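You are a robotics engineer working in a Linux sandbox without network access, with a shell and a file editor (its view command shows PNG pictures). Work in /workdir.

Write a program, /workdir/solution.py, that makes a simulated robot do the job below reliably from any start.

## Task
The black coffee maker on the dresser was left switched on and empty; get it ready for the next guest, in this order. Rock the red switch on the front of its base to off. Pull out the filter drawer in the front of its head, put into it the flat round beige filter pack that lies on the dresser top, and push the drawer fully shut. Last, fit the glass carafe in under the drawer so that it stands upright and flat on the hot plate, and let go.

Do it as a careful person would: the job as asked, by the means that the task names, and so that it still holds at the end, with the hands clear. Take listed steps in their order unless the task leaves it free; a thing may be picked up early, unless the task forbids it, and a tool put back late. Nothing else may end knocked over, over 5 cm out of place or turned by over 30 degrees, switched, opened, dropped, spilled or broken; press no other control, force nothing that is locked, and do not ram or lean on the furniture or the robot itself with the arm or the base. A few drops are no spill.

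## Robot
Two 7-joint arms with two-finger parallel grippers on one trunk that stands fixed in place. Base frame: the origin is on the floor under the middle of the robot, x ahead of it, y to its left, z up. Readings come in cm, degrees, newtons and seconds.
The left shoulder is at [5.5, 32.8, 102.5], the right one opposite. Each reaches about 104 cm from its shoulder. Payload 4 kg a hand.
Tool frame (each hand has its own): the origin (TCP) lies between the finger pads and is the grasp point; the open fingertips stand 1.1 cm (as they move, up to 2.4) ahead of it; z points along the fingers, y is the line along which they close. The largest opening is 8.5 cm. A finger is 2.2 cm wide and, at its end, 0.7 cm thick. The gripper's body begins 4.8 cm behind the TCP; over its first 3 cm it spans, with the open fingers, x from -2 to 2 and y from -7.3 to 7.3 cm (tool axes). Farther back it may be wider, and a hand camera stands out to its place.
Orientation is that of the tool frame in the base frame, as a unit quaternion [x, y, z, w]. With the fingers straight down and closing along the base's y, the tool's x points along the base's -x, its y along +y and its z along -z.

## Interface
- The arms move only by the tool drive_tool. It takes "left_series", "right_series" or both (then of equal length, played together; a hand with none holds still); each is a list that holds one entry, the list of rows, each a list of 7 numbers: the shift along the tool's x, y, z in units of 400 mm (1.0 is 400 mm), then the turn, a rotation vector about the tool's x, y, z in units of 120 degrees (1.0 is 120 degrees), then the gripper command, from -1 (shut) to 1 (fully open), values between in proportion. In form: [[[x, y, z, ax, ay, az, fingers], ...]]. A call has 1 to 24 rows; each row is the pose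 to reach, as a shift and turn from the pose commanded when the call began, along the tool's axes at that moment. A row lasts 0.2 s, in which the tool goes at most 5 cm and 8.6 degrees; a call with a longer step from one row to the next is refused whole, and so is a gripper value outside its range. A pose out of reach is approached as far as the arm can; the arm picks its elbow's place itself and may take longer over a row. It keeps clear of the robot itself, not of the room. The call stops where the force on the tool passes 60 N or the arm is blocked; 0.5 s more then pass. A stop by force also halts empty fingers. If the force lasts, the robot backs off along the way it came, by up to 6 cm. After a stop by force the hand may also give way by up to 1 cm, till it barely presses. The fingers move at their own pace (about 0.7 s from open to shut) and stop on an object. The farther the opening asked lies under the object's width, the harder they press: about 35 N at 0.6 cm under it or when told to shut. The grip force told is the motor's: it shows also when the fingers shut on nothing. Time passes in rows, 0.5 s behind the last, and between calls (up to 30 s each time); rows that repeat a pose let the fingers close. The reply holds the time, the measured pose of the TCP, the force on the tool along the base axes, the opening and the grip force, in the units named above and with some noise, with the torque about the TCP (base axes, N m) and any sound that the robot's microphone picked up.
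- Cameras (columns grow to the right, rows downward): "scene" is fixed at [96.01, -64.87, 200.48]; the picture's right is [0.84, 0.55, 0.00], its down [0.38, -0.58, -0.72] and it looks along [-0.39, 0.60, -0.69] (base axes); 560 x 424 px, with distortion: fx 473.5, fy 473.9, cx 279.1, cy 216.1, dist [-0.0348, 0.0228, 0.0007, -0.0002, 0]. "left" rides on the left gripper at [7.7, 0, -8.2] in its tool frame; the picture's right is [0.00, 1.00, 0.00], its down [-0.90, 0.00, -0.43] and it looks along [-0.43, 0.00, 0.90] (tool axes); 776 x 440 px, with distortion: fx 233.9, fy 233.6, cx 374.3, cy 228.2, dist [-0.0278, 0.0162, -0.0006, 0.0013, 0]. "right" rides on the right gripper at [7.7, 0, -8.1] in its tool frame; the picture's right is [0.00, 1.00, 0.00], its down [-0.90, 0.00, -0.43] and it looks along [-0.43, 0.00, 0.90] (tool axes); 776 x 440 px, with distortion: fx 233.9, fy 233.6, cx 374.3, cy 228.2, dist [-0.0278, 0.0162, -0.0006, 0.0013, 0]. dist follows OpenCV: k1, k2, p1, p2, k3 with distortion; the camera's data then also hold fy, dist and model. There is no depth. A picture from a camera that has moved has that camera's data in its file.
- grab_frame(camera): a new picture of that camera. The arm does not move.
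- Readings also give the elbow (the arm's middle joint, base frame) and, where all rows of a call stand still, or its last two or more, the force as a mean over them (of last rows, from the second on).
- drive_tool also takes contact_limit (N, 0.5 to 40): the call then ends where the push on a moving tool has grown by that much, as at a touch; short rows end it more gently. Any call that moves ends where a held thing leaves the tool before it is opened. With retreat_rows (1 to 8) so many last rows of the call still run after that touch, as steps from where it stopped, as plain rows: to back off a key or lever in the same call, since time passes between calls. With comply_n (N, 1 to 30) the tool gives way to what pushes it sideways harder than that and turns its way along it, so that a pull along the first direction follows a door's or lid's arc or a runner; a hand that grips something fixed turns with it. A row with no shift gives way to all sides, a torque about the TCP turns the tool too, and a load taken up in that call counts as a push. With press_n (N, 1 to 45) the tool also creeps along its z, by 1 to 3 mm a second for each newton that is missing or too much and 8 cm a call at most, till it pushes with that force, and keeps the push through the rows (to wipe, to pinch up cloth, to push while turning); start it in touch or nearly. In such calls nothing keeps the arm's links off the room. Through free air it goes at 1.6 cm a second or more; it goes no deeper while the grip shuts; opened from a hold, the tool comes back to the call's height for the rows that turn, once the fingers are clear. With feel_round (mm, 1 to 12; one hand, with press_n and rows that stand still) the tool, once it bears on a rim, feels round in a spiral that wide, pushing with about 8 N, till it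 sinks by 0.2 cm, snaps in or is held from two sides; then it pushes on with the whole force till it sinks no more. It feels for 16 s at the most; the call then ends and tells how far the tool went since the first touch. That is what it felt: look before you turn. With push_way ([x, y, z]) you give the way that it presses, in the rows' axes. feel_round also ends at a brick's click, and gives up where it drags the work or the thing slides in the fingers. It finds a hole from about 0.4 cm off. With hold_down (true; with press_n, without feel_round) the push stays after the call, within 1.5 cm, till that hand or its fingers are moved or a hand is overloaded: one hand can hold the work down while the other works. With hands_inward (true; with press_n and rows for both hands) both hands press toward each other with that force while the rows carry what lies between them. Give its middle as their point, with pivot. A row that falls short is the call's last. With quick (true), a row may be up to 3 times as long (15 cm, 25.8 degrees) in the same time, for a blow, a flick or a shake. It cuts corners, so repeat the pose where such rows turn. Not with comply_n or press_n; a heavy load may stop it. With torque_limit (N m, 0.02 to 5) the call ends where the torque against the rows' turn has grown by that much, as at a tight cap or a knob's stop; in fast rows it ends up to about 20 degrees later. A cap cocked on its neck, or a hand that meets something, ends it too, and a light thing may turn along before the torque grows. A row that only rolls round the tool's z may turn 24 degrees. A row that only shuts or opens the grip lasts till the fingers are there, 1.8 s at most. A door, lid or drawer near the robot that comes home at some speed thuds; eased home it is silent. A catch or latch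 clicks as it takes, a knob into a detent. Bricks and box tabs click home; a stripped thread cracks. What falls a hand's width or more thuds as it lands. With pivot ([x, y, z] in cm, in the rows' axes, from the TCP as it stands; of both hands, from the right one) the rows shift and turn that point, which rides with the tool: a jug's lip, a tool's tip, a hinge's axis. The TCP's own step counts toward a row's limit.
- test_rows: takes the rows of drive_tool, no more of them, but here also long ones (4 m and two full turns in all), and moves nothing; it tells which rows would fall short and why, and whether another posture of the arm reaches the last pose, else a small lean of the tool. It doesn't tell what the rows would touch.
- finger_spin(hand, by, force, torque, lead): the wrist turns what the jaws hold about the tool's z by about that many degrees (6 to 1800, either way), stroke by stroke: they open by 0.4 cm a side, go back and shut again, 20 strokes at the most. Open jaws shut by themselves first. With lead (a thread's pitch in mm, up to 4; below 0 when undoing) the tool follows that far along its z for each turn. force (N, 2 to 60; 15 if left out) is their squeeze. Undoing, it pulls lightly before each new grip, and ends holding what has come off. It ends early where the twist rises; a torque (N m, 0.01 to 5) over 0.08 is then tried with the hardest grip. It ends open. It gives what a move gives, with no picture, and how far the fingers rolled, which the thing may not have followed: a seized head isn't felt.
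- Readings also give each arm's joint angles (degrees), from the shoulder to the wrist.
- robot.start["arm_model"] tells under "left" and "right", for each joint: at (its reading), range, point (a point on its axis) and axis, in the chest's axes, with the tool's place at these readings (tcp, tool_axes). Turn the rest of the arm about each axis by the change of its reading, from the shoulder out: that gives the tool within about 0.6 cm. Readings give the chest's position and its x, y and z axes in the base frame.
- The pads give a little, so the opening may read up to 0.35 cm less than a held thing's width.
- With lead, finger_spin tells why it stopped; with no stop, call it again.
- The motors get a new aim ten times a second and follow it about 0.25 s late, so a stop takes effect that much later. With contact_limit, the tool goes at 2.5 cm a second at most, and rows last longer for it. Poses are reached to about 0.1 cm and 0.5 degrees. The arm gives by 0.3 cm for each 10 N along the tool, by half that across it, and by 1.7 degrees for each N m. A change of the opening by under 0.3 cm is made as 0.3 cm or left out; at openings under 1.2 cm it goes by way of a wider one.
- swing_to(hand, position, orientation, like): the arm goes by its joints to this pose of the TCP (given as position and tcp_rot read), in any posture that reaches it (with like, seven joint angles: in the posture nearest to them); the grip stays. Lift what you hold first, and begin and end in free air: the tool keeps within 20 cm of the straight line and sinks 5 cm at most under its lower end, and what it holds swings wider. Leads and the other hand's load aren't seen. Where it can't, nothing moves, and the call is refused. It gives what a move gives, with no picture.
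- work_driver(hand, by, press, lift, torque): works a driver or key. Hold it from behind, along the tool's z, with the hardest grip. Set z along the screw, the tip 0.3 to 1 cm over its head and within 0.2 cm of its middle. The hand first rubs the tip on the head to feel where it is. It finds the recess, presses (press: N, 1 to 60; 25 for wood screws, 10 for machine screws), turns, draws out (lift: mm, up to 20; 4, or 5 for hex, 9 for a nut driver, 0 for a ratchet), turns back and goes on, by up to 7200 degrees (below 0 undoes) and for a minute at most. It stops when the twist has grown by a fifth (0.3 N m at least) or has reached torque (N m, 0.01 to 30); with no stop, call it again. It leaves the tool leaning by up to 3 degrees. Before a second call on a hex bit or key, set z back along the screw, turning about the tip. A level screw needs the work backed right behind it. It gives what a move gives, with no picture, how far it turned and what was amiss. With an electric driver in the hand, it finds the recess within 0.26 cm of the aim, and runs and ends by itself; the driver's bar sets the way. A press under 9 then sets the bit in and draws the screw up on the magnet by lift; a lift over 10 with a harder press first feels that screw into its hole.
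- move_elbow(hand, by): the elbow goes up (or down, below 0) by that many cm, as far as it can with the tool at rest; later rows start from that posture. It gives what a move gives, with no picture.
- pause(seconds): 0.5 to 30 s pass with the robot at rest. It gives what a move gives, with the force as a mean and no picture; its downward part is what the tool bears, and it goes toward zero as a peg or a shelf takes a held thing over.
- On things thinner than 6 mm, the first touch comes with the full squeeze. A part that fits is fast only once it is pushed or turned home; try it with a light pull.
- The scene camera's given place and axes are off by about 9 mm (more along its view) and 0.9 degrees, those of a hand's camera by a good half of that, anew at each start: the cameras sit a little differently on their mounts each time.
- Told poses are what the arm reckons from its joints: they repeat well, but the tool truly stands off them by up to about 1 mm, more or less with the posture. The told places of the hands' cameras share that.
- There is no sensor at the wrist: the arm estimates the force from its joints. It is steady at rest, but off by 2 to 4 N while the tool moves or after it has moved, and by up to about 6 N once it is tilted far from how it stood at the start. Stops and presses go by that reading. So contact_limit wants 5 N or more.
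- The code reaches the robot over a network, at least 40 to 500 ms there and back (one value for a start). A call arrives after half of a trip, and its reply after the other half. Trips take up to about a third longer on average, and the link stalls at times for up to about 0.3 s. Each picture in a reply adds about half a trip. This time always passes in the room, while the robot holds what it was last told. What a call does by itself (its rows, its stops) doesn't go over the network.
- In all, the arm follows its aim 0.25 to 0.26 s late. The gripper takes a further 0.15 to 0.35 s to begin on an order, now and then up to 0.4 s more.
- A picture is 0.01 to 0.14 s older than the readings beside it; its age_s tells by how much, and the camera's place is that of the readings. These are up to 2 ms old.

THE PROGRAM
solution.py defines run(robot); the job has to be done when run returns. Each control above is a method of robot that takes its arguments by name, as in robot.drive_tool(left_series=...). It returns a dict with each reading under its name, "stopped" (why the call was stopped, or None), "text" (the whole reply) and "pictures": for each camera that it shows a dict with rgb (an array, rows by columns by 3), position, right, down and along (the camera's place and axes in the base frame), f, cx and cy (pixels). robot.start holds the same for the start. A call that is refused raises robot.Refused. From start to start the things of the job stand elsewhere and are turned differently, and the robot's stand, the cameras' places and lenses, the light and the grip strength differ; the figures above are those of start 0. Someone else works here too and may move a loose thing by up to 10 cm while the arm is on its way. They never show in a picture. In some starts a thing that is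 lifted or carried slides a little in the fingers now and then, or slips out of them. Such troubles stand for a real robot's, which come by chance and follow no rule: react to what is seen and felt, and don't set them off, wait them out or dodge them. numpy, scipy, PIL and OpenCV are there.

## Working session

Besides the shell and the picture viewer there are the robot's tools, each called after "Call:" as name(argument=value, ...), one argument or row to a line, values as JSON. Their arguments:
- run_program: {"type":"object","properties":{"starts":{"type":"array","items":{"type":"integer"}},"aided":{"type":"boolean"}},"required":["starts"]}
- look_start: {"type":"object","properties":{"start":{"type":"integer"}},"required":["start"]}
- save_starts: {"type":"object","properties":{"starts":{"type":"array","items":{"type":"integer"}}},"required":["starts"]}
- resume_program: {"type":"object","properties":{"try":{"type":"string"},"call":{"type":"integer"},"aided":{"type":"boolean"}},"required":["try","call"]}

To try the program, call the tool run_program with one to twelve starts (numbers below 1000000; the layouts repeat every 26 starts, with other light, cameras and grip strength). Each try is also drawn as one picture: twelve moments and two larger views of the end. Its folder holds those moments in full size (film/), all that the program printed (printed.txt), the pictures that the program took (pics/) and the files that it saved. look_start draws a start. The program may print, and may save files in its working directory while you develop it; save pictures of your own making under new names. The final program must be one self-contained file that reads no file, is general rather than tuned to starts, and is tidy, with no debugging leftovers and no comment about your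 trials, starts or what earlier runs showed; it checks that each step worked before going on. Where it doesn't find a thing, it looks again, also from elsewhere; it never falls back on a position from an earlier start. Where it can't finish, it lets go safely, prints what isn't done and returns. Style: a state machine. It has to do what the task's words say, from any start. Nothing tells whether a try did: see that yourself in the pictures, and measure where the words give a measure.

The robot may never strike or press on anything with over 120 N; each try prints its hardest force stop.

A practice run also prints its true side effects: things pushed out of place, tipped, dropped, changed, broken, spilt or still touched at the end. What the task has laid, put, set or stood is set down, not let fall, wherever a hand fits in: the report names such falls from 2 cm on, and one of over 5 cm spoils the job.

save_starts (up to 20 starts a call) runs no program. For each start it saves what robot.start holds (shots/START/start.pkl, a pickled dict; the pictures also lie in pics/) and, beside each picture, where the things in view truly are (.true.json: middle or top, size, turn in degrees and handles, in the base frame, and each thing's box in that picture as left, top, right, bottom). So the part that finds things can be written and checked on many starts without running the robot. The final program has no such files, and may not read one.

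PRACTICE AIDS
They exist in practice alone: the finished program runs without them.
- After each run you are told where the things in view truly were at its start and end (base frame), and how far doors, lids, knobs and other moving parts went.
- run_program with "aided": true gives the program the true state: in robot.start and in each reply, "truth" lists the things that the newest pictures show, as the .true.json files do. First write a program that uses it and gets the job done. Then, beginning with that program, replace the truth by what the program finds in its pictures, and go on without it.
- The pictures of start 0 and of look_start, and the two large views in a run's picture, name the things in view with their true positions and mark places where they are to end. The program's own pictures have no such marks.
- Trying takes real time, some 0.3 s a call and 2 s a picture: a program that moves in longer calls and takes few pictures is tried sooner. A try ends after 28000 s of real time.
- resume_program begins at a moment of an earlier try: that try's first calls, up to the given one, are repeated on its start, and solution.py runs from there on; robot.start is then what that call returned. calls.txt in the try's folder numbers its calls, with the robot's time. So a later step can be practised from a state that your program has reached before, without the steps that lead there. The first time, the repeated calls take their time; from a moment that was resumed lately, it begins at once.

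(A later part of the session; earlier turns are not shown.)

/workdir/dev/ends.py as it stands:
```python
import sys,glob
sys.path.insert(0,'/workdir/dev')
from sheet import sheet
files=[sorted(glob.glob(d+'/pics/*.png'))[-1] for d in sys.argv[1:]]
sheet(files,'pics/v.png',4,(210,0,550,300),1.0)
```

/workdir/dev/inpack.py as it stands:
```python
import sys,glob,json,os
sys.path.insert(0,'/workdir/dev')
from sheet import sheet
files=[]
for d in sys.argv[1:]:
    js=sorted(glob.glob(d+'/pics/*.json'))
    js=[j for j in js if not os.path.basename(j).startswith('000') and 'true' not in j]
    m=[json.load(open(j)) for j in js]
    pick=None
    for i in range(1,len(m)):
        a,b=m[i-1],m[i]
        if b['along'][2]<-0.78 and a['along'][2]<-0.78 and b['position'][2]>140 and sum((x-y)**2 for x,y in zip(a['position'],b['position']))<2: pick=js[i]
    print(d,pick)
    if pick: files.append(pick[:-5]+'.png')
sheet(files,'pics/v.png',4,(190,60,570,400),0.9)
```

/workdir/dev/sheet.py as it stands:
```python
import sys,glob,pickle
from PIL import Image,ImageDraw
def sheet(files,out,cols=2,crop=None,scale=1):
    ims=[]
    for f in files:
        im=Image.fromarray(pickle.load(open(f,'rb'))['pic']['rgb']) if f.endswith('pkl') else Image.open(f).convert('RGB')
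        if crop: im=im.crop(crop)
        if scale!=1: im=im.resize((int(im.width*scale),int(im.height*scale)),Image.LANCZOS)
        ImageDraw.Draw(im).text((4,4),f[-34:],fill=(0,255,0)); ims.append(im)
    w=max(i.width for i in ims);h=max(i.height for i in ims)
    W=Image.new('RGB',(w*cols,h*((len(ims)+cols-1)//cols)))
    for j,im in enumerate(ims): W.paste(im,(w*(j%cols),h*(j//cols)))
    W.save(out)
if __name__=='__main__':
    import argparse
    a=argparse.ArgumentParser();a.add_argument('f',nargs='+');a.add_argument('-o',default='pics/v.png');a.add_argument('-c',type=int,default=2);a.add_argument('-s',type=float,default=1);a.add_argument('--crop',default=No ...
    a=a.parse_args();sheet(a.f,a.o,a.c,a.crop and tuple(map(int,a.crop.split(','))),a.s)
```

View /workdir/pics/v.png

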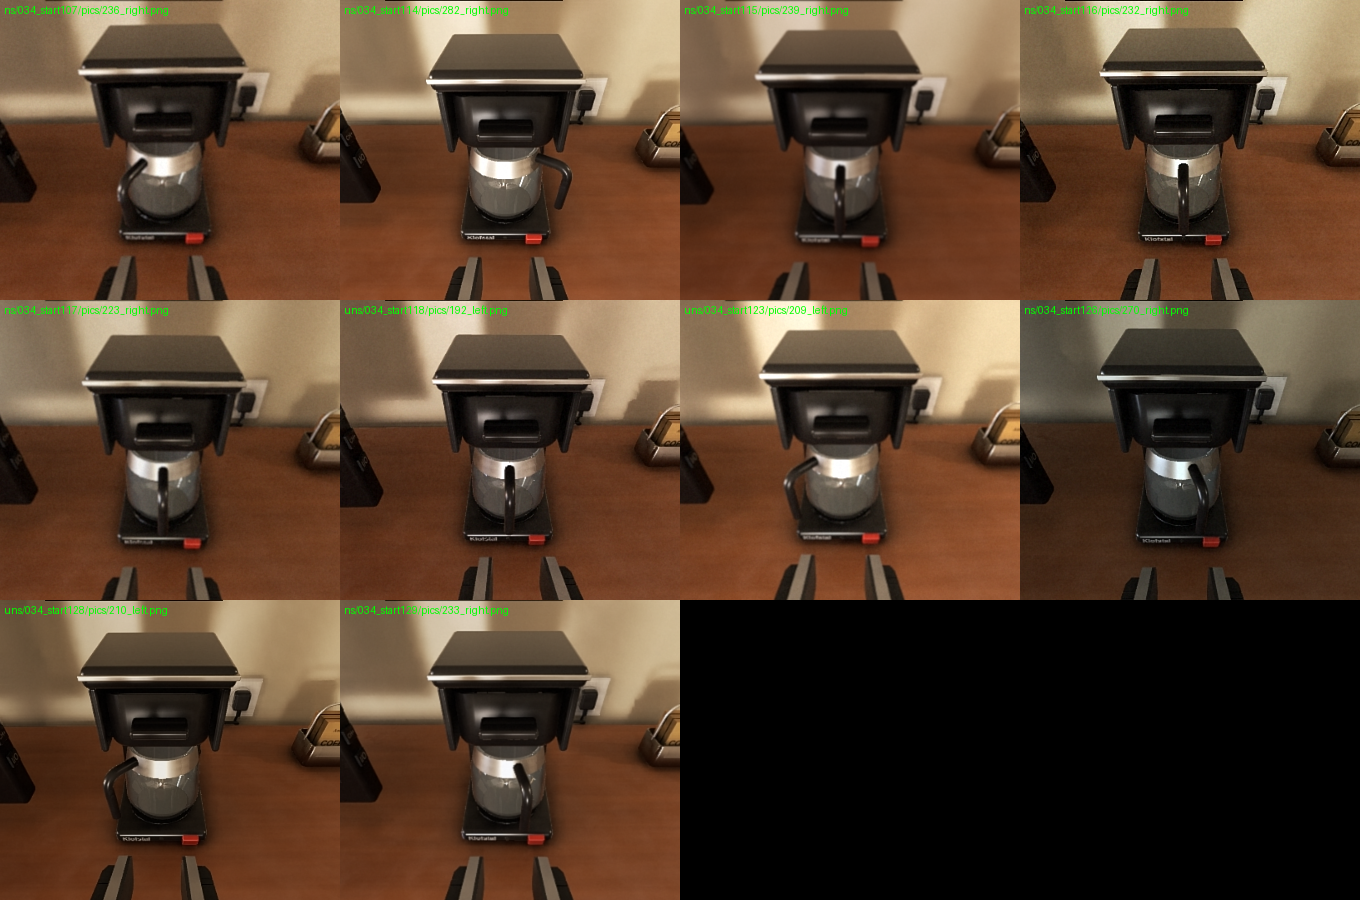

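Call:
run_program(
  starts=[104,105,106,108,109,110,111,112],
  aided=false,
)

```text
start 104: the program ran to its end; ended at 324 s after 196 calls; force stops 0; side effects: none; picture: runs/035_start104/film.png
truly, at the start (base frame, cm): coffee maker switch middle [76.2, -2.5, 116.3], turned to 12.0 degrees (shut -12.0, open 12.0); coffee maker filter drawer middle [82.1, 1.5, 131.1], slid to 0.0 (shut 0.0, open 10.0); regular coffee filter pack middle [69.1, 7.7, 115.7], turned -153.0 degrees; coffee carafe middle [79.6, -25.9, 119.9], turned 51.0 degrees; coffee maker hot plate top [82.8, 1.5, 117.5], turned -90.0 degrees; top dresser drawer middle [72.3, 46.3, 90.7], slid to 0.0 (shut 0.0, open 35.2)
truly, at the end (base frame, cm): coffee maker switch middle [77.0, -2.5, 116.2], turned to -12.0 degrees (shut -12.0, open 12.0); coffee maker filter drawer middle [83.0, 1.5, 131.1], slid to 0.0 (shut 0.0, open 10.0); coffee carafe middle [81.8, 1.2, 122.4], turned -1.0 degrees; coffee maker hot plate top [83.7, 1.5, 117.5], turned -90.0 degrees; television volume down key middle [81.4, 19.6, 138.0], slid to -0.0 (shut 0.0, open 0.2); television volume up key middle [81.4, 19.6, 135.0], slid to -0.0 (shut 0.0, open 0.2); television channel down key middle [81.4, 19.6, 132.0], slid to -0.0 (shut 0.0, open 0.2); television channel up key middle [81.4, 19.6, 129.0], slid to -0.0 (shut 0.0, open 0.2); television power key middle [81.4, 19.6, 126.0], slid to -0.0 (shut 0.0, open 0.2)
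truly, parts that move: coffee maker switch turns from -12 (shut) to 12 (open) degrees: 12 at the start, -12 to 12 on the way, -12 at the end; coffee maker filter drawer slides from 0 (shut) to 100 (open) mm: 0 at the start, 0 to 100 on the way, 0 at the end; top dresser drawer slides from 0 (shut) to 352 (open) mm: 0 at the start, 0 to 0 on the way, 0 at the end; television volume down key slides from 0 (shut) to 2 (open) mm: -0 at the start, -0 to -0 on the way, -0 at the end; television volume up key slides from 0 (shut) to 2 (open) mm: -0 at the start, -0 to -0 on the way, -0 at the end; television channel down key slides from 0 (shut) to 2 (open) mm: -0 at the start, -0 to -0 on the way, -0 at the end; television channel up key slides from 0 (shut) to 2 (open) mm: -0 at the start, -0 to -0 on the way, -0 at the end; television power key slides from 0 (shut) to 2 (open) mm: -0 at the start, -0 to -0 on the way, -0 at the end
The coffee maker is ready.

start 105: the program ran to its end; ended at 292 s after 165 calls; force stops 0; side effects: none; picture: runs/035_start105/film.png
truly, at the start (base frame, cm): coffee maker switch middle [76.2, -2.5, 116.3], turned to 12.0 degrees (shut -12.0, open 12.0); coffee maker filter drawer middle [82.1, 1.5, 131.1], slid to 0.0 (shut 0.0, open 10.0); regular coffee filter pack middle [65.5, 10.5, 115.7], turned 135.0 degrees; coffee carafe middle [74.7, -25.4, 119.9], turned 1.0 degrees; coffee maker hot plate top [82.8, 1.5, 117.5], turned -90.0 degrees; top dresser drawer middle [72.3, 46.3, 90.7], slid to 0.0 (shut 0.0, open 35.2)
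truly, at the end (base frame, cm): coffee maker switch middle [76.8, -2.5, 116.2], turned to -12.0 degrees (shut -12.0, open 12.0); coffee maker filter drawer middle [82.8, 1.5, 131.1], slid to 0.0 (shut 0.0, open 10.0); coffee carafe middle [81.6, 1.4, 122.4], turned -1.0 degrees; coffee maker hot plate top [83.5, 1.5, 117.5], turned -90.0 degrees; television volume down key middle [81.4, 19.6, 138.0], slid to -0.0 (shut 0.0, open 0.2); television volume up key middle [81.4, 19.6, 135.0], slid to -0.0 (shut 0.0, open 0.2); television channel down key middle [81.4, 19.6, 132.0], slid to -0.0 (shut 0.0, open 0.2); television channel up key middle [81.4, 19.6, 129.0], slid to -0.0 (shut 0.0, open 0.2); television power key middle [81.4, 19.6, 126.0], slid to -0.0 (shut 0.0, open 0.2)
truly, parts that move: coffee maker switch turns from -12 (shut) to 12 (open) degrees: 12 at the start, -12 to 12 on the way, -12 at the end; coffee maker filter drawer slides from 0 (shut) to 100 (open) mm: 0 at the start, 0 to 100 on the way, 0 at the end; top dresser drawer slides from 0 (shut) to 352 (open) mm: 0 at the start, 0 to 0 on the way, 0 at the end; television volume down key slides from 0 (shut) to 2 (open) mm: -0 at the start, -0 to -0 on the way, -0 at the end; television volume up key slides from 0 (shut) to 2 (open) mm: -0 at the start, -0 to -0 on the way, -0 at the end; television channel down key slides from 0 (shut) to 2 (open) mm: -0 at the start, -0 to -0 on the way, -0 at the end; television channel up key slides from 0 (shut) to 2 (open) mm: -0 at the start, -0 to -0 on the way, -0 at the end; television power key slides from 0 (shut) to 2 (open) mm: -0 at the start, -0 to -0 on the way, -0 at the end
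The coffee maker is ready.

start 106: the program ran to its end; ended at 288 s after 173 calls; force stops 0; side effects: none; picture: runs/035_start106/film.png
truly, at the start (base frame, cm): coffee maker switch middle [71.2, 2.5, 116.3], turned to 12.0 degrees (shut -12.0, open 12.0); coffee maker filter drawer middle [77.1, 6.5, 131.1], slid to 0.0 (shut 0.0, open 10.0); regular coffee filter pack middle [60.2, 14.0, 115.7], turned -115.0 degrees; coffee carafe middle [78.0, -17.0, 119.9], turned -31.0 degrees; coffee maker hot plate top [77.8, 6.5, 117.5], turned -90.0 degrees; top dresser drawer middle [67.3, 51.3, 90.7], slid to 0.0 (shut 0.0, open 35.2); television channel up key middle [76.4, 24.6, 129.0], slid to -0.0 (shut 0.0, open 0.2); television channel down key middle [76.4, 24.6, 132.0], slid to -0.0 (shut 0.0, open 0.2)
truly, at the end (base frame, cm): coffee maker switch middle [71.0, 2.5, 116.2], turned to -12.0 degrees (shut -12.0, open 12.0); coffee maker filter drawer middle [76.9, 6.5, 131.1], slid to 0.0 (shut 0.0, open 10.0); coffee carafe middle [75.8, 6.4, 122.4], turned -1.0 degrees; coffee maker hot plate top [77.6, 6.5, 117.5], turned -90.0 degrees; television volume down key middle [76.4, 24.6, 138.0], slid to -0.0 (shut 0.0, open 0.2); television volume up key middle [76.4, 24.6, 135.0], slid to -0.0 (shut 0.0, open 0.2); television channel down key middle [76.4, 24.6, 132.0], slid to -0.0 (shut 0.0, open 0.2); television channel up key middle [76.4, 24.6, 129.0], slid to -0.0 (shut 0.0, open 0.2); television power key middle [76.4, 24.6, 126.0], slid to -0.0 (shut 0.0, open 0.2); television middle [77.0, 65.2, 142.2], turned -90.0 degrees
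truly, parts that move: coffee maker switch turns from -12 (shut) to 12 (open) degrees: 12 at the start, -12 to 12 on the way, -12 at the end; coffee maker filter drawer slides from 0 (shut) to 100 (open) mm: 0 at the start, 0 to 100 on the way, 0 at the end; top dresser drawer slides from 0 (shut) to 352 (open) mm: 0 at the start, 0 to 0 on the way, 0 at the end; television channel up key slides from 0 (shut) to 2 (open) mm: -0 at the start, -0 to -0 on the way, -0 at the end; television channel down key slides from 0 (shut) to 2 (open) mm: -0 at the start, -0 to -0 on the way, -0 at the end; television volume down key slides from 0 (shut) to 2 (open) mm: -0 at the start, -0 to -0 on the way, -0 at the end; television volume up key slides from 0 (shut) to 2 (open) mm: -0 at the start, -0 to -0 on the way, -0 at the end; television power key slides from 0 (shut) to 2 (open) mm: -0 at the start, -0 to -0 on the way, -0 at the end
The coffee maker is ready.

start 108: the program ran to its end; ended at 362 s after 225 calls; force stops 0; side effects: none; picture: runs/035_start108/film.png
truly, at the start (base frame, cm): coffee maker switch middle [66.2, 2.5, 116.3], turned to 12.0 degrees (shut -12.0, open 12.0); coffee maker filter drawer middle [72.1, 6.5, 131.1], slid to 0.0 (shut 0.0, open 10.0); regular coffee filter pack middle [55.8, 14.5, 115.7], turned 149.0 degrees; coffee carafe middle [70.7, -27.6, 119.9], turned 78.0 degrees; coffee maker hot plate top [72.8, 6.5, 117.5], turned -90.0 degrees; top dresser drawer middle [62.3, 51.3, 90.7], slid to 0.0 (shut 0.0, open 35.2); television channel down key middle [71.4, 24.6, 132.0], slid to -0.0 (shut 0.0, open 0.2); television volume up key middle [71.4, 24.6, 135.0], slid to -0.0 (shut 0.0, open 0.2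); television volume down key middle [71.4, 24.6, 138.0], slid to -0.0 (shut 0.0, open 0.2)
truly, at the end (base frame, cm): coffee maker switch middle [66.4, 2.6, 116.2], turned to -12.0 degrees (shut -12.0, open 12.0); coffee maker filter drawer middle [72.4, 6.5, 131.1], slid to 0.0 (shut 0.0, open 10.0); coffee carafe middle [71.2, 6.3, 122.4], turned -1.0 degrees; coffee maker hot plate top [73.0, 6.5, 117.5], turned -91.0 degrees; television volume down key middle [71.4, 24.6, 138.0], slid to -0.0 (shut 0.0, open 0.2); television volume up key middle [71.4, 24.6, 135.0], slid to -0.0 (shut 0.0, open 0.2); television channel down key middle [71.4, 24.6, 132.0], slid to -0.0 (shut 0.0, open 0.2); television channel up key middle [71.4, 24.6, 129.0], slid to -0.0 (shut 0.0, open 0.2); television power key middle [71.4, 24.6, 126.0], slid to -0.0 (shut 0.0, open 0.2); television middle [72.0, 65.2, 142.2], turned -90.0 degrees
truly, parts that move: coffee maker switch turns from -12 (shut) to 12 (open) degrees: 12 at the start, -12 to 12 on the way, -12 at the end; coffee maker filter drawer slides from 0 (shut) to 100 (open) mm: 0 at the start, 0 to 100 on the way, 0 at the end; top dresser drawer slides from 0 (shut) to 352 (open) mm: 0 at the start, 0 to 0 on the way, 0 at the end; television channel down key slides from 0 (shut) to 2 (open) mm: -0 at the start, -0 to -0 on the way, -0 at the end; television volume up key slides from 0 (shut) to 2 (open) mm: -0 at the start, -0 to -0 on the way, -0 at the end; television volume down key slides from 0 (shut) to 2 (open) mm: -0 at the start, -0 to -0 on the way, -0 at the end; television channel up key slides from 0 (shut) to 2 (open) mm: -0 at the start, -0 to -0 on the way, -0 at the end; television power key slides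 from 0 (shut) to 2 (open) mm: -0 at the start, -0 to -0 on the way, -0 at the end
The coffee maker is ready.

start 109: the program ran to its end; ended at 337 s after 193 calls; force stops 0; side effects: none; picture: runs/035_start109/film.png
truly, at the start (base frame, cm): coffee maker switch middle [76.2, 7.5, 116.3], turned to 12.0 degrees (shut -12.0, open 12.0); coffee maker filter drawer middle [82.1, 11.5, 131.1], slid to 0.0 (shut 0.0, open 10.0); regular coffee filter pack middle [65.2, 15.7, 115.7], turned 104.0 degrees; coffee carafe middle [62.7, -8.7, 119.9], turned -123.0 degrees; coffee maker hot plate top [82.8, 11.5, 117.5], turned -90.0 degrees
truly, at the end (base frame, cm): coffee maker switch middle [76.1, 7.4, 116.2], turned to -12.0 degrees (shut -12.0, open 12.0); coffee maker filter drawer middle [82.0, 11.4, 131.1], slid to 0.0 (shut 0.0, open 10.0); coffee carafe middle [80.7, 11.7, 122.4], turned 0.0 degrees; coffee maker hot plate top [82.7, 11.4, 117.5], turned -90.0 degrees; television volume down key middle [81.4, 29.6, 138.0], slid to -0.0 (shut 0.0, open 0.2); television volume up key middle [81.4, 29.6, 135.0], slid to -0.0 (shut 0.0, open 0.2); television channel down key middle [81.4, 29.6, 132.0], slid to -0.0 (shut 0.0, open 0.2); television channel up key middle [81.4, 29.6, 129.0], slid to -0.0 (shut 0.0, open 0.2); television power key middle [81.4, 29.6, 126.0], slid to -0.0 (shut 0.0, open 0.2)
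truly, parts that move: coffee maker switch turns from -12 (shut) to 12 (open) degrees: 12 at the start, -12 to 12 on the way, -12 at the end; coffee maker filter drawer slides from 0 (shut) to 100 (open) mm: 0 at the start, 0 to 100 on the way, 0 at the end; television volume down key slides from 0 (shut) to 2 (open) mm: -0 at the start, -0 to -0 on the way, -0 at the end; television volume up key slides from 0 (shut) to 2 (open) mm: -0 at the start, -0 to -0 on the way, -0 at the end; television channel down key slides from 0 (shut) to 2 (open) mm: -0 at the start, -0 to -0 on the way, -0 at the end; television channel up key slides from 0 (shut) to 2 (open) mm: -0 at the start, -0 to -0 on the way, -0 at the end; television power key slides from 0 (shut) to 2 (open) mm: -0 at the start, -0 to -0 on the way, -0 at the end
The coffee maker is ready.

start 110: the program ran to its end; ended at 339 s after 228 calls; force stops 0; side effects: none; picture: runs/035_start110/film.png
truly, at the start (base frame, cm): coffee maker switch middle [76.2, -2.5, 116.3], turned to 12.0 degrees (shut -12.0, open 12.0); coffee maker filter drawer middle [82.1, 1.5, 131.1], slid to 0.0 (shut 0.0, open 10.0); regular coffee filter pack middle [67.1, 6.8, 115.7], turned 72.0 degrees; coffee carafe middle [63.8, -10.5, 119.9], turned 109.0 degrees; coffee maker hot plate top [82.8, 1.5, 117.5], turned -90.0 degrees; top dresser drawer middle [72.3, 46.3, 90.7], slid to 0.0 (shut 0.0, open 35.2)
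truly, at the end (base frame, cm): coffee maker switch middle [76.1, -2.4, 116.2], turned to -12.0 degrees (shut -12.0, open 12.0); coffee maker filter drawer middle [82.1, 1.5, 131.1], slid to 0.0 (shut 0.0, open 10.0); coffee carafe middle [80.7, 1.0, 122.4], turned 15.0 degrees; coffee maker hot plate top [82.7, 1.5, 117.5], turned -90.0 degrees; television volume down key middle [81.4, 19.6, 138.0], slid to -0.0 (shut 0.0, open 0.2); television volume up key middle [81.4, 19.6, 135.0], slid to -0.0 (shut 0.0, open 0.2); television channel down key middle [81.4, 19.6, 132.0], slid to -0.0 (shut 0.0, open 0.2); television channel up key middle [81.4, 19.6, 129.0], slid to -0.0 (shut 0.0, open 0.2); television power key middle [81.4, 19.6, 126.0], slid to -0.0 (shut 0.0, open 0.2)
truly, parts that move: coffee maker switch turns from -12 (shut) to 12 (open) degrees: 12 at the start, -12 to 12 on the way, -12 at the end; coffee maker filter drawer slides from 0 (shut) to 100 (open) mm: 0 at the start, 0 to 100 on the way, 0 at the end; top dresser drawer slides from 0 (shut) to 352 (open) mm: 0 at the start, 0 to 0 on the way, 0 at the end; television volume down key slides from 0 (shut) to 2 (open) mm: -0 at the start, -0 to -0 on the way, -0 at the end; television volume up key slides from 0 (shut) to 2 (open) mm: -0 at the start, -0 to -0 on the way, -0 at the end; television channel down key slides from 0 (shut) to 2 (open) mm: -0 at the start, -0 to -0 on the way, -0 at the end; television channel up key slides from 0 (shut) to 2 (open) mm: -0 at the start, -0 to -0 on the way, -0 at the end; television power key slides from 0 (shut) to 2 (open) mm: -0 at the start, -0 to -0 on the way, -0 at the end
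The coffee maker is ready.

start 111: the program ran to its end; ended at 351 s after 195 calls; force stops 0; side effects: none; picture: runs/035_start111/film.png
truly, at the start (base frame, cm): coffee maker switch middle [71.2, 2.5, 116.3], turned to 12.0 degrees (shut -12.0, open 12.0); coffee maker filter drawer middle [77.1, 6.5, 131.1], slid to 0.0 (shut 0.0, open 10.0); regular coffee filter pack middle [59.4, 17.0, 115.7], turned 16.0 degrees; coffee carafe middle [63.2, -16.3, 119.9], turned -105.0 degrees; coffee maker hot plate top [77.8, 6.5, 117.5], turned -90.0 degrees; top dresser drawer middle [67.3, 51.3, 90.7], slid to 0.0 (shut 0.0, open 35.2); television power key middle [76.4, 24.6, 126.0], slid to -0.0 (shut 0.0, open 0.2); television channel up key middle [76.4, 24.6, 129.0], slid to -0.0 (shut 0.0, open 0.2); television channel down key middle [76.4, 24.6, 132.0], slid to -0.0 (shut 0.0, open 0.2)
truly, at the end (base frame, cm): coffee maker switch middle [70.8, 2.5, 116.2], turned to -12.0 degrees (shut -12.0, open 12.0); coffee maker filter drawer middle [76.8, 6.5, 131.1], slid to 0.0 (shut 0.0, open 10.0); coffee carafe middle [75.5, 6.5, 122.4], turned 0.0 degrees; coffee maker hot plate top [77.4, 6.5, 117.5], turned -90.0 degrees; television volume down key middle [76.4, 24.6, 138.0], slid to -0.0 (shut 0.0, open 0.2); television volume up key middle [76.4, 24.6, 135.0], slid to -0.0 (shut 0.0, open 0.2); television channel down key middle [76.4, 24.6, 132.0], slid to -0.0 (shut 0.0, open 0.2); television channel up key middle [76.4, 24.6, 129.0], slid to -0.0 (shut 0.0, open 0.2); television power key middle [76.4, 24.6, 126.0], slid to -0.0 (shut 0.0, open 0.2); television middle [77.0, 65.2, 142.2], turned -90.0 degrees
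truly, parts that move: coffee maker switch turns from -12 (shut) to 12 (open) degrees: 12 at the start, -12 to 12 on the way, -12 at the end; coffee maker filter drawer slides from 0 (shut) to 100 (open) mm: 0 at the start, 0 to 100 on the way, 0 at the end; top dresser drawer slides from 0 (shut) to 352 (open) mm: 0 at the start, 0 to 0 on the way, 0 at the end; television power key slides from 0 (shut) to 2 (open) mm: -0 at the start, -0 to -0 on the way, -0 at the end; television channel up key slides from 0 (shut) to 2 (open) mm: -0 at the start, -0 to -0 on the way, -0 at the end; television channel down key slides from 0 (shut) to 2 (open) mm: -0 at the start, -0 to -0 on the way, -0 at the end; television volume down key slides from 0 (shut) to 2 (open) mm: -0 at the start, -0 to -0 on the way, -0 at the end; television volume up key slides from 0 (shut) to 2 (open) mm: -0 at the start, -0 to -0 on the way, -0 at the end
The coffee maker is ready.

start 112: the program ran to its end; ended at 244 s after 165 calls; force stops 0; side effects: none; picture: runs/035_start112/film.png
truly, at the start (base frame, cm): coffee maker switch middle [71.2, -2.5, 116.3], turned to 12.0 degrees (shut -12.0, open 12.0); coffee maker filter drawer middle [77.1, 1.5, 131.1], slid to 0.0 (shut 0.0, open 10.0); regular coffee filter pack middle [64.1, 5.5, 115.7], turned 6.0 degrees; coffee carafe middle [59.1, -15.7, 119.9], turned -53.0 degrees; coffee maker hot plate top [77.8, 1.5, 117.5], turned -90.0 degrees; top dresser drawer middle [67.3, 46.3, 90.7], slid to 0.0 (shut 0.0, open 35.2)
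truly, at the end (base frame, cm): coffee maker switch middle [71.1, -2.7, 116.2], turned to -12.0 degrees (shut -12.0, open 12.0); coffee maker filter drawer middle [77.1, 1.3, 131.1], slid to 0.0 (shut 0.0, open 10.0); coffee carafe middle [75.9, 1.2, 122.4], turned 0.0 degrees; coffee maker hot plate top [77.8, 1.3, 117.5], turned -90.0 degrees; television volume down key middle [76.4, 19.6, 138.0], slid to -0.0 (shut 0.0, open 0.2); television volume up key middle [76.4, 19.6, 135.0], slid to -0.0 (shut 0.0, open 0.2); television channel down key middle [76.4, 19.6, 132.0], slid to -0.0 (shut 0.0, open 0.2); television channel up key middle [76.4, 19.6, 129.0], slid to -0.0 (shut 0.0, open 0.2); television power key middle [76.4, 19.6, 126.0], slid to -0.0 (shut 0.0, open 0.2); television middle [77.0, 60.2, 142.2], turned -90.0 degrees
truly, parts that move: coffee maker switch turns from -12 (shut) to 12 (open) degrees: 12 at the start, -12 to 12 on the way, -12 at the end; coffee maker filter drawer slides from 0 (shut) to 100 (open) mm: 0 at the start, 0 to 100 on the way, 0 at the end; top dresser drawer slides from 0 (shut) to 352 (open) mm: 0 at the start, 0 to 0 on the way, 0 at the end; television volume down key slides from 0 (shut) to 2 (open) mm: -0 at the start, -0 to -0 on the way, -0 at the end; television volume up key slides from 0 (shut) to 2 (open) mm: -0 at the start, -0 to -0 on the way, -0 at the end; television channel down key slides from 0 (shut) to 2 (open) mm: -0 at the start, -0 to -0 on the way, -0 at the end; television channel up key slides from 0 (shut) to 2 (open) mm: -0 at the start, -0 to -0 on the way, -0 at the end; television power key slides from 0 (shut) to 2 (open) mm: -0 at the start, -0 to -0 on the way, -0 at the end
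The coffee maker is ready.
```

Call:
run_program(
  starts=[113,119,120,121,122,124,125,127],
  aided=false,
)

```text
start 113: the program ran to its end; ended at 493 s after 334 calls; force stops 0; side effects: none; picture: runs/036_start113/film.png
truly, at the start (base frame, cm): coffee maker switch middle [66.2, 7.5, 116.3], turned to 12.0 degrees (shut -12.0, open 12.0); coffee maker filter drawer middle [72.1, 11.5, 131.1], slid to 0.0 (shut 0.0, open 10.0); regular coffee filter pack middle [59.4, 15.0, 115.7], turned 111.0 degrees; coffee carafe middle [51.4, -1.3, 119.9], turned 97.0 degrees; coffee maker hot plate top [72.8, 11.5, 117.5], turned -90.0 degrees; top dresser drawer middle [62.3, 56.3, 90.7], slid to 0.0 (shut 0.0, open 35.2)
truly, at the end (base frame, cm): coffee maker switch middle [66.4, 7.6, 116.2], turned to -12.0 degrees (shut -12.0, open 12.0); coffee maker filter drawer middle [72.4, 11.6, 131.1], slid to 0.0 (shut 0.0, open 10.0); coffee carafe middle [71.2, 11.5, 122.4], turned -1.0 degrees; coffee maker hot plate top [73.1, 11.5, 117.5], turned -91.0 degrees; television volume down key middle [71.4, 29.6, 138.0], slid to -0.0 (shut 0.0, open 0.2); television volume up key middle [71.4, 29.6, 135.0], slid to -0.0 (shut 0.0, open 0.2); television channel down key middle [71.4, 29.6, 132.0], slid to -0.0 (shut 0.0, open 0.2); television channel up key middle [71.4, 29.6, 129.0], slid to -0.0 (shut 0.0, open 0.2); television power key middle [71.4, 29.6, 126.0], slid to -0.0 (shut 0.0, open 0.2); television middle [72.0, 70.2, 142.2], turned -90.0 degrees
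truly, parts that move: coffee maker switch turns from -12 (shut) to 12 (open) degrees: 12 at the start, -12 to 12 on the way, -12 at the end; coffee maker filter drawer slides from 0 (shut) to 100 (open) mm: 0 at the start, 0 to 100 on the way, 0 at the end; top dresser drawer slides from 0 (shut) to 352 (open) mm: 0 at the start, 0 to 0 on the way, 0 at the end; television volume down key slides from 0 (shut) to 2 (open) mm: -0 at the start, -0 to -0 on the way, -0 at the end; television volume up key slides from 0 (shut) to 2 (open) mm: -0 at the start, -0 to -0 on the way, -0 at the end; television channel down key slides from 0 (shut) to 2 (open) mm: -0 at the start, -0 to -0 on the way, -0 at the end; television channel up key slides from 0 (shut) to 2 (open) mm: -0 at the start, -0 to -0 on the way, -0 at the end; television power key slides from 0 (shut) to 2 (open) mm: -0 at the start, -0 to -0 on the way, -0 at the end
load_pack: the left hand did not get there: stopped in row 3 (left hand): the held thing left the tool; the commanded pose is now the measured one
load_pack: the left hand did not get there: stopped in row 3 (left hand): the held thing left the tool; the commanded pose is now the measured one
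The coffee maker is ready.

start 119: the program ran to its end; ended at 257 s after 182 calls; force stops 0; side effects: none; picture: runs/036_start119/film.png
truly, at the start (base frame, cm): coffee maker switch middle [76.2, 2.5, 116.3], turned to 12.0 degrees (shut -12.0, open 12.0); coffee maker filter drawer middle [82.1, 6.5, 131.1], slid to 0.0 (shut 0.0, open 10.0); regular coffee filter pack middle [67.2, 11.9, 115.7], turned -60.0 degrees; coffee carafe middle [60.6, -16.2, 119.9], turned -93.0 degrees; coffee maker hot plate top [82.8, 6.5, 117.5], turned -90.0 degrees
truly, at the end (base frame, cm): coffee maker switch middle [76.0, 2.5, 116.2], turned to -12.0 degrees (shut -12.0, open 12.0); coffee maker filter drawer middle [82.0, 6.5, 131.1], slid to 0.0 (shut 0.0, open 10.0); coffee carafe middle [80.9, 6.6, 122.4], turned 0.0 degrees; coffee maker hot plate top [82.7, 6.5, 117.5], turned -90.0 degrees; television volume down key middle [81.4, 24.6, 138.0], slid to -0.0 (shut 0.0, open 0.2); television volume up key middle [81.4, 24.6, 135.0], slid to -0.0 (shut 0.0, open 0.2); television channel down key middle [81.4, 24.6, 132.0], slid to -0.0 (shut 0.0, open 0.2); television channel up key middle [81.4, 24.6, 129.0], slid to -0.0 (shut 0.0, open 0.2); television power key middle [81.4, 24.6, 126.0], slid to -0.0 (shut 0.0, open 0.2)
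truly, parts that move: coffee maker switch turns from -12 (shut) to 12 (open) degrees: 12 at the start, -12 to 12 on the way, -12 at the end; coffee maker filter drawer slides from 0 (shut) to 100 (open) mm: 0 at the start, 0 to 100 on the way, 0 at the end; television volume down key slides from 0 (shut) to 2 (open) mm: -0 at the start, -0 to -0 on the way, -0 at the end; television volume up key slides from 0 (shut) to 2 (open) mm: -0 at the start, -0 to -0 on the way, -0 at the end; television channel down key slides from 0 (shut) to 2 (open) mm: -0 at the start, -0 to -0 on the way, -0 at the end; television channel up key slides from 0 (shut) to 2 (open) mm: -0 at the start, -0 to -0 on the way, -0 at the end; television power key slides from 0 (shut) to 2 (open) mm: -0 at the start, -0 to -0 on the way, -0 at the end
The coffee maker is ready.

start 120: the program ran to its end; ended at 322 s after 204 calls; force stops 0; side effects: none; picture: runs/036_start120/film.png
truly, at the start (base frame, cm): coffee maker switch middle [66.2, 2.5, 116.3], turned to 12.0 degrees (shut -12.0, open 12.0); coffee maker filter drawer middle [72.1, 6.5, 131.1], slid to 0.0 (shut 0.0, open 10.0); regular coffee filter pack middle [59.0, 15.7, 115.7], turned 3.0 degrees; coffee carafe middle [56.6, -22.9, 119.9], turned 37.0 degrees; coffee maker hot plate top [72.8, 6.5, 117.5], turned -90.0 degrees; top dresser drawer middle [62.3, 51.3, 90.7], slid to 0.0 (shut 0.0, open 35.2)
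truly, at the end (base frame, cm): coffee maker switch middle [66.3, 2.5, 116.2], turned to -12.0 degrees (shut -12.0, open 12.0); coffee maker filter drawer middle [72.3, 6.5, 131.1], slid to 0.0 (shut 0.0, open 10.0); coffee carafe middle [71.5, 6.6, 122.4], turned 0.0 degrees; coffee maker hot plate top [73.0, 6.5, 117.5], turned -90.0 degrees; television volume down key middle [71.4, 24.6, 138.0], slid to -0.0 (shut 0.0, open 0.2); television volume up key middle [71.4, 24.6, 135.0], slid to -0.0 (shut 0.0, open 0.2); television channel down key middle [71.4, 24.6, 132.0], slid to -0.0 (shut 0.0, open 0.2); television channel up key middle [71.4, 24.6, 129.0], slid to -0.0 (shut 0.0, open 0.2); television power key middle [71.4, 24.6, 126.0], slid to -0.0 (shut 0.0, open 0.2); television middle [72.0, 65.2, 142.2], turned -90.0 degrees
truly, parts that move: coffee maker switch turns from -12 (shut) to 12 (open) degrees: 12 at the start, -12 to 12 on the way, -12 at the end; coffee maker filter drawer slides from 0 (shut) to 100 (open) mm: 0 at the start, 0 to 100 on the way, 0 at the end; top dresser drawer slides from 0 (shut) to 352 (open) mm: 0 at the start, 0 to 0 on the way, 0 at the end; television volume down key slides from 0 (shut) to 2 (open) mm: -0 at the start, -0 to -0 on the way, -0 at the end; television volume up key slides from 0 (shut) to 2 (open) mm: -0 at the start, -0 to -0 on the way, -0 at the end; television channel down key slides from 0 (shut) to 2 (open) mm: -0 at the start, -0 to -0 on the way, -0 at the end; television channel up key slides from 0 (shut) to 2 (open) mm: -0 at the start, -0 to -0 on the way, -0 at the end; television power key slides from 0 (shut) to 2 (open) mm: -0 at the start, -0 to -0 on the way, -0 at the end
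The coffee maker is ready.

start 121: the program ran to its end; ended at 308 s after 224 calls; force stops 0; side effects: none; picture: runs/036_start121/film.png
truly, at the start (base frame, cm): coffee maker switch middle [71.2, 7.5, 116.3], turned to 12.0 degrees (shut -12.0, open 12.0); coffee maker filter drawer middle [77.1, 11.5, 131.1], slid to 0.0 (shut 0.0, open 10.0); regular coffee filter pack middle [63.2, 20.1, 115.7], turned -101.0 degrees; coffee carafe middle [57.3, -11.0, 119.9], turned 113.0 degrees; coffee maker hot plate top [77.8, 11.5, 117.5], turned -90.0 degrees; television power key middle [76.4, 29.6, 126.0], slid to -0.0 (shut 0.0, open 0.2); television channel up key middle [76.4, 29.6, 129.0], slid to -0.0 (shut 0.0, open 0.2); television channel down key middle [76.4, 29.6, 132.0], slid to -0.0 (shut 0.0, open 0.2); top dresser drawer middle [67.3, 56.3, 90.7], slid to 0.0 (shut 0.0, open 35.2)
truly, at the end (base frame, cm): coffee maker switch middle [71.3, 7.4, 116.2], turned to -12.0 degrees (shut -12.0, open 12.0); coffee maker filter drawer middle [77.2, 11.4, 131.1], slid to 0.0 (shut 0.0, open 10.0); coffee carafe middle [76.1, 10.8, 122.4], turned 16.0 degrees; coffee maker hot plate top [77.9, 11.4, 117.5], turned -90.0 degrees; television volume down key middle [76.4, 29.6, 138.0], slid to -0.0 (shut 0.0, open 0.2); television volume up key middle [76.4, 29.6, 135.0], slid to -0.0 (shut 0.0, open 0.2); television channel down key middle [76.4, 29.6, 132.0], slid to -0.0 (shut 0.0, open 0.2); television channel up key middle [76.4, 29.6, 129.0], slid to -0.0 (shut 0.0, open 0.2); television power key middle [76.4, 29.6, 126.0], slid to -0.0 (shut 0.0, open 0.2)
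truly, parts that move: coffee maker switch turns from -12 (shut) to 12 (open) degrees: 12 at the start, -12 to 12 on the way, -12 at the end; coffee maker filter drawer slides from 0 (shut) to 100 (open) mm: 0 at the start, 0 to 100 on the way, 0 at the end; television power key slides from 0 (shut) to 2 (open) mm: -0 at the start, -0 to -0 on the way, -0 at the end; television channel up key slides from 0 (shut) to 2 (open) mm: -0 at the start, -0 to -0 on the way, -0 at the end; television channel down key slides from 0 (shut) to 2 (open) mm: -0 at the start, -0 to -0 on the way, -0 at the end; top dresser drawer slides from 0 (shut) to 352 (open) mm: 0 at the start, 0 to 0 on the way, 0 at the end; television volume down key slides from 0 (shut) to 2 (open) mm: -0 at the start, -0 to -0 on the way, -0 at the end; television volume up key slides from 0 (shut) to 2 (open) mm: -0 at the start, -0 to -0 on the way, -0 at the end
The coffee maker is ready.

start 122: the program ran to its end; ended at 280 s after 205 calls; force stops 0; side effects: none; picture: runs/036_start122/film.png
truly, at the start (base frame, cm): coffee maker switch middle [71.2, 7.5, 116.3], turned to 12.0 degrees (shut -12.0, open 12.0); coffee maker filter drawer middle [77.1, 11.5, 131.1], slid to 0.0 (shut 0.0, open 10.0); regular coffee filter pack middle [60.4, 22.4, 115.7], turned 92.0 degrees; coffee carafe middle [68.7, -23.2, 119.9], turned 25.0 degrees; coffee maker hot plate top [77.8, 11.5, 117.5], turned -90.0 degrees; top dresser drawer middle [67.3, 56.3, 90.7], slid to 0.0 (shut 0.0, open 35.2)
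truly, at the end (base frame, cm): coffee maker switch middle [71.5, 7.4, 116.2], turned to -12.0 degrees (shut -12.0, open 12.0); coffee maker filter drawer middle [77.4, 11.4, 131.1], slid to 0.0 (shut 0.0, open 10.0); regular coffee filter pack middle [77.6, 10.8, 130.4], turned 64.0 degrees; coffee carafe middle [76.3, 11.1, 122.4], turned 0.0 degrees; coffee maker hot plate top [78.1, 11.4, 117.5], turned -90.0 degrees; television volume down key middle [76.4, 29.6, 138.0], slid to -0.0 (shut 0.0, open 0.2); television volume up key middle [76.4, 29.6, 135.0], slid to -0.0 (shut 0.0, open 0.2); television channel down key middle [76.4, 29.6, 132.0], slid to -0.0 (shut 0.0, open 0.2); television channel up key middle [76.4, 29.6, 129.0], slid to -0.0 (shut 0.0, open 0.2); television power key middle [76.4, 29.6, 126.0], slid to -0.0 (shut 0.0, open 0.2)
truly, parts that move: coffee maker switch turns from -12 (shut) to 12 (open) degrees: 12 at the start, -12 to 12 on the way, -12 at the end; coffee maker filter drawer slides from 0 (shut) to 100 (open) mm: 0 at the start, 0 to 100 on the way, 0 at the end; top dresser drawer slides from 0 (shut) to 352 (open) mm: 0 at the start, 0 to 0 on the way, 0 at the end; television volume down key slides from 0 (shut) to 2 (open) mm: -0 at the start, -0 to -0 on the way, -0 at the end; television volume up key slides from 0 (shut) to 2 (open) mm: -0 at the start, -0 to -0 on the way, -0 at the end; television channel down key slides from 0 (shut) to 2 (open) mm: -0 at the start, -0 to -0 on the way, -0 at the end; television channel up key slides from 0 (shut) to 2 (open) mm: -0 at the start, -0 to -0 on the way, -0 at the end; television power key slides from 0 (shut) to 2 (open) mm: -0 at the start, -0 to -0 on the way, -0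 at the end
The coffee maker is ready.

start 124: the program ran to its end; ended at 346 s after 189 calls; force stops 0; side effects: none; picture: runs/036_start124/film.png
truly, at the start (base frame, cm): coffee maker switch middle [71.2, 2.5, 116.3], turned to 12.0 degrees (shut -12.0, open 12.0); coffee maker filter drawer middle [77.1, 6.5, 131.1], slid to 0.0 (shut 0.0, open 10.0); regular coffee filter pack middle [63.8, 12.5, 115.7], turned 133.0 degrees; coffee carafe middle [57.0, -15.4, 119.9], turned -77.0 degrees; top dresser drawer middle [67.3, 51.3, 90.7], slid to 0.0 (shut 0.0, open 35.2)
truly, at the end (base frame, cm): coffee maker switch middle [70.8, 2.5, 116.2], turned to -12.0 degrees (shut -12.0, open 12.0); coffee maker filter drawer middle [76.7, 6.5, 131.1], slid to 0.0 (shut 0.0, open 10.0); coffee carafe middle [76.1, 7.8, 122.4], turned -45.0 degrees; coffee maker hot plate top [77.4, 6.5, 117.5], turned -90.0 degrees; television volume down key middle [76.4, 24.6, 138.0], slid to -0.0 (shut 0.0, open 0.2); television volume up key middle [76.4, 24.6, 135.0], slid to -0.0 (shut 0.0, open 0.2); television channel down key middle [76.4, 24.6, 132.0], slid to -0.0 (shut 0.0, open 0.2); television channel up key middle [76.4, 24.6, 129.0], slid to -0.0 (shut 0.0, open 0.2); television power key middle [76.4, 24.6, 126.0], slid to -0.0 (shut 0.0, open 0.2); television middle [77.0, 65.2, 142.2], turned -90.0 degrees
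truly, parts that move: coffee maker switch turns from -12 (shut) to 12 (open) degrees: 12 at the start, -12 to 12 on the way, -12 at the end; coffee maker filter drawer slides from 0 (shut) to 100 (open) mm: 0 at the start, 0 to 100 on the way, 0 at the end; top dresser drawer slides from 0 (shut) to 352 (open) mm: 0 at the start, 0 to 0 on the way, 0 at the end; television volume down key slides from 0 (shut) to 2 (open) mm: -0 at the start, -0 to -0 on the way, -0 at the end; television volume up key slides from 0 (shut) to 2 (open) mm: -0 at the start, -0 to -0 on the way, -0 at the end; television channel down key slides from 0 (shut) to 2 (open) mm: -0 at the start, -0 to -0 on the way, -0 at the end; television channel up key slides from 0 (shut) to 2 (open) mm: -0 at the start, -0 to -0 on the way, -0 at the end; television power key slides from 0 (shut) to 2 (open) mm: -0 at the start, -0 to -0 on the way, -0 at the end
The coffee maker is ready.

start 125: the program ran to its end; ended at 317 s after 187 calls; force stops 0; side effects: none; picture: runs/036_start125/film.png
truly, at the start (base frame, cm): coffee maker switch middle [66.2, 2.5, 116.3], turned to 12.0 degrees (shut -12.0, open 12.0); coffee maker filter drawer middle [72.1, 6.5, 131.1], slid to 0.0 (shut 0.0, open 10.0); regular coffee filter pack middle [60.6, 18.2, 115.7], turned 79.0 degrees; coffee carafe middle [62.2, -24.7, 119.9], turned -71.0 degrees; coffee maker hot plate top [72.8, 6.5, 117.5], turned -90.0 degrees; television power key middle [71.4, 24.6, 126.0], slid to -0.0 (shut 0.0, open 0.2); top dresser drawer middle [62.3, 51.3, 90.7], slid to 0.0 (shut 0.0, open 35.2); television channel up key middle [71.4, 24.6, 129.0], slid to -0.0 (shut 0.0, open 0.2); television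 channel down key middle [71.4, 24.6, 132.0], slid to -0.0 (shut 0.0, open 0.2); television volume up key middle [71.4, 24.6, 135.0], slid to -0.0 (shut 0.0, open 0.2); television volume down key middle [71.4, 24.6, 138.0], slid to -0.0 (shut 0.0, open 0.2)
truly, at the end (base frame, cm): coffee maker switch middle [65.9, 2.5, 116.2], turned to -12.0 degrees (shut -12.0, open 12.0); coffee maker filter drawer middle [71.8, 6.5, 131.1], slid to 0.0 (shut 0.0, open 10.0); coffee carafe middle [70.6, 6.3, 122.4], turned -1.0 degrees; coffee maker hot plate top [72.5, 6.5, 117.5], turned -90.0 degrees; television volume down key middle [71.4, 24.6, 138.0], slid to -0.0 (shut 0.0, open 0.2); television volume up key middle [71.4, 24.6, 135.0], slid to -0.0 (shut 0.0, open 0.2); television channel down key middle [71.4, 24.6, 132.0], slid to -0.0 (shut 0.0, open 0.2); television channel up key middle [71.4, 24.6, 129.0], slid to -0.0 (shut 0.0, open 0.2); television power key middle [71.4, 24.6, 126.0], slid to -0.0 (shut 0.0, open 0.2); television middle [72.0, 65.2, 142.2], turned -90.0 degrees
truly, parts that move: coffee maker switch turns from -12 (shut) to 12 (open) degrees: 12 at the start, -12 to 12 on the way, -12 at the end; coffee maker filter drawer slides from 0 (shut) to 100 (open) mm: 0 at the start, 0 to 100 on the way, 0 at the end; television power key slides from 0 (shut) to 2 (open) mm: -0 at the start, -0 to -0 on the way, -0 at the end; top dresser drawer slides from 0 (shut) to 352 (open) mm: 0 at the start, 0 to 0 on the way, 0 at the end; television channel up key slides from 0 (shut) to 2 (open) mm: -0 at the start, -0 to -0 on the way, -0 at the end; television channel down key slides from 0 (shut) to 2 (open) mm: -0 at the start, -0 to -0 on the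 way, -0 at the end; television volume up key slides from 0 (shut) to 2 (open) mm: -0 at the start, -0 to -0 on the way, -0 at the end; television volume down key slides from 0 (shut) to 2 (open) mm: -0 at the start, -0 to -0 on the way, -0 at the end
The coffee maker is ready.

start 127: the program ran to its end; ended at 280 s after 195 calls; force stops 0; side effects: none; picture: runs/036_start127/film.png
truly, at the start (base frame, cm): coffee maker switch middle [71.2, 7.5, 116.3], turned to 12.0 degrees (shut -12.0, open 12.0); coffee maker filter drawer middle [77.1, 11.5, 131.1], slid to 0.0 (shut 0.0, open 10.0); regular coffee filter pack middle [65.7, 21.1, 115.7], turned -16.0 degrees; coffee carafe middle [60.4, -22.8, 119.9], turned -127.0 degrees; coffee maker hot plate top [77.8, 11.5, 117.5], turned -90.0 degrees; television power key middle [76.4, 29.6, 126.0], slid to -0.0 (shut 0.0, open 0.2); television channel up key middle [76.4, 29.6, 129.0], slid to -0.0 (shut 0.0, open 0.2); television channel down key middle [76.4, 29.6, 132.0], slid to -0.0 (shut 0.0, open 0.2); top dresser drawer middle [67.3, 56.3, 90.7], slid to 0.0 (shut 0.0, open 35.2)
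truly, at the end (base frame, cm): coffee maker switch middle [71.4, 7.5, 116.2], turned to -12.0 degrees (shut -12.0, open 12.0); coffee maker filter drawer middle [77.3, 11.5, 131.1], slid to 0.0 (shut 0.0, open 10.0); coffee carafe middle [76.1, 12.1, 122.4], turned -16.0 degrees; coffee maker hot plate top [78.0, 11.5, 117.5], turned -90.0 degrees; television volume down key middle [76.4, 29.6, 138.0], slid to -0.0 (shut 0.0, open 0.2); television volume up key middle [76.4, 29.6, 135.0], slid to -0.0 (shut 0.0, open 0.2); television channel down key middle [76.4, 29.6, 132.0], slid to -0.0 (shut 0.0, open 0.2); television channel up key middle [76.4, 29.6, 129.0], slid to -0.0 (shut 0.0, open 0.2); television power key middle [76.4, 29.6, 126.0], slid to -0.0 (shut 0.0, open 0.2)
truly, parts that move: coffee maker switch turns from -12 (shut) to 12 (open) degrees: 12 at the start, -12 to 12 on the way, -12 at the end; coffee maker filter drawer slides from 0 (shut) to 100 (open) mm: 0 at the start, 0 to 100 on the way, 0 at the end; television power key slides from 0 (shut) to 2 (open) mm: -0 at the start, -0 to -0 on the way, -0 at the end; television channel up key slides from 0 (shut) to 2 (open) mm: -0 at the start, -0 to -0 on the way, -0 at the end; television channel down key slides from 0 (shut) to 2 (open) mm: -0 at the start, -0 to -0 on the way, -0 at the end; top dresser drawer slides from 0 (shut) to 352 (open) mm: 0 at the start, 0 to 0 on the way, 0 at the end; television volume down key slides from 0 (shut) to 2 (open) mm: -0 at the start, -0 to -0 on the way, -0 at the end; television volume up key slides from 0 (shut) to 2 (open) mm: -0 at the start, -0 to -0 on the way, -0 at the end
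The coffee maker is ready.
```

```bash
cd /workdir && sed -i "s/b\['position'\]\[2\]>140 and/b['position'][2]>140 and b['position'][2]<153 and/; s/4,(190,60,570,400),0.9/6,(230,150,530,400),0.8/" dev/inpack.py && python dev/inpack.py runs/035_start* runs/036_start* runs/034_start107 | grep -c json; mv pics/v.png pics/v3.png; sed -i "s/4,(210,0,550,300),1.0/6,(260,10,500,290),0.95/" dev/ends.py; python dev/ends.py runs/035_start* runs/036_start*; ls runs/036_start113/pics/*.png | xargs -n1 basename | tr '\n' ' '
```

```text
17
000_left.png 000_right.png 000_scene.png 007_left.png 008_right.png 014_left.png 026_left.png 034_left.png 043_left.png 048_left.png 054_left.png 060_left.png 064_left.png 066_left.png 092_left.png 101_left.png 106_left.png 108_left.png 110_left.png 114_left.png 122_left.png 125_left.png 128_left.png 147_left.png 153_left.png 156_left.png 158_left.png 184_left.png 196_left.png 201_left.png 203_left.png 227_left.png 234_left.png 249_left.png 253_left.png 255_left.png 258_left.png 275_left.png 289_right.png 296_right.png 299_right.png 321_right.png 323_right.png 325_right.png 329_right.png 351_right.png 354_right.png 356_right.png 358_right.png 360_right.png 364_right.png 368_right.png 
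```

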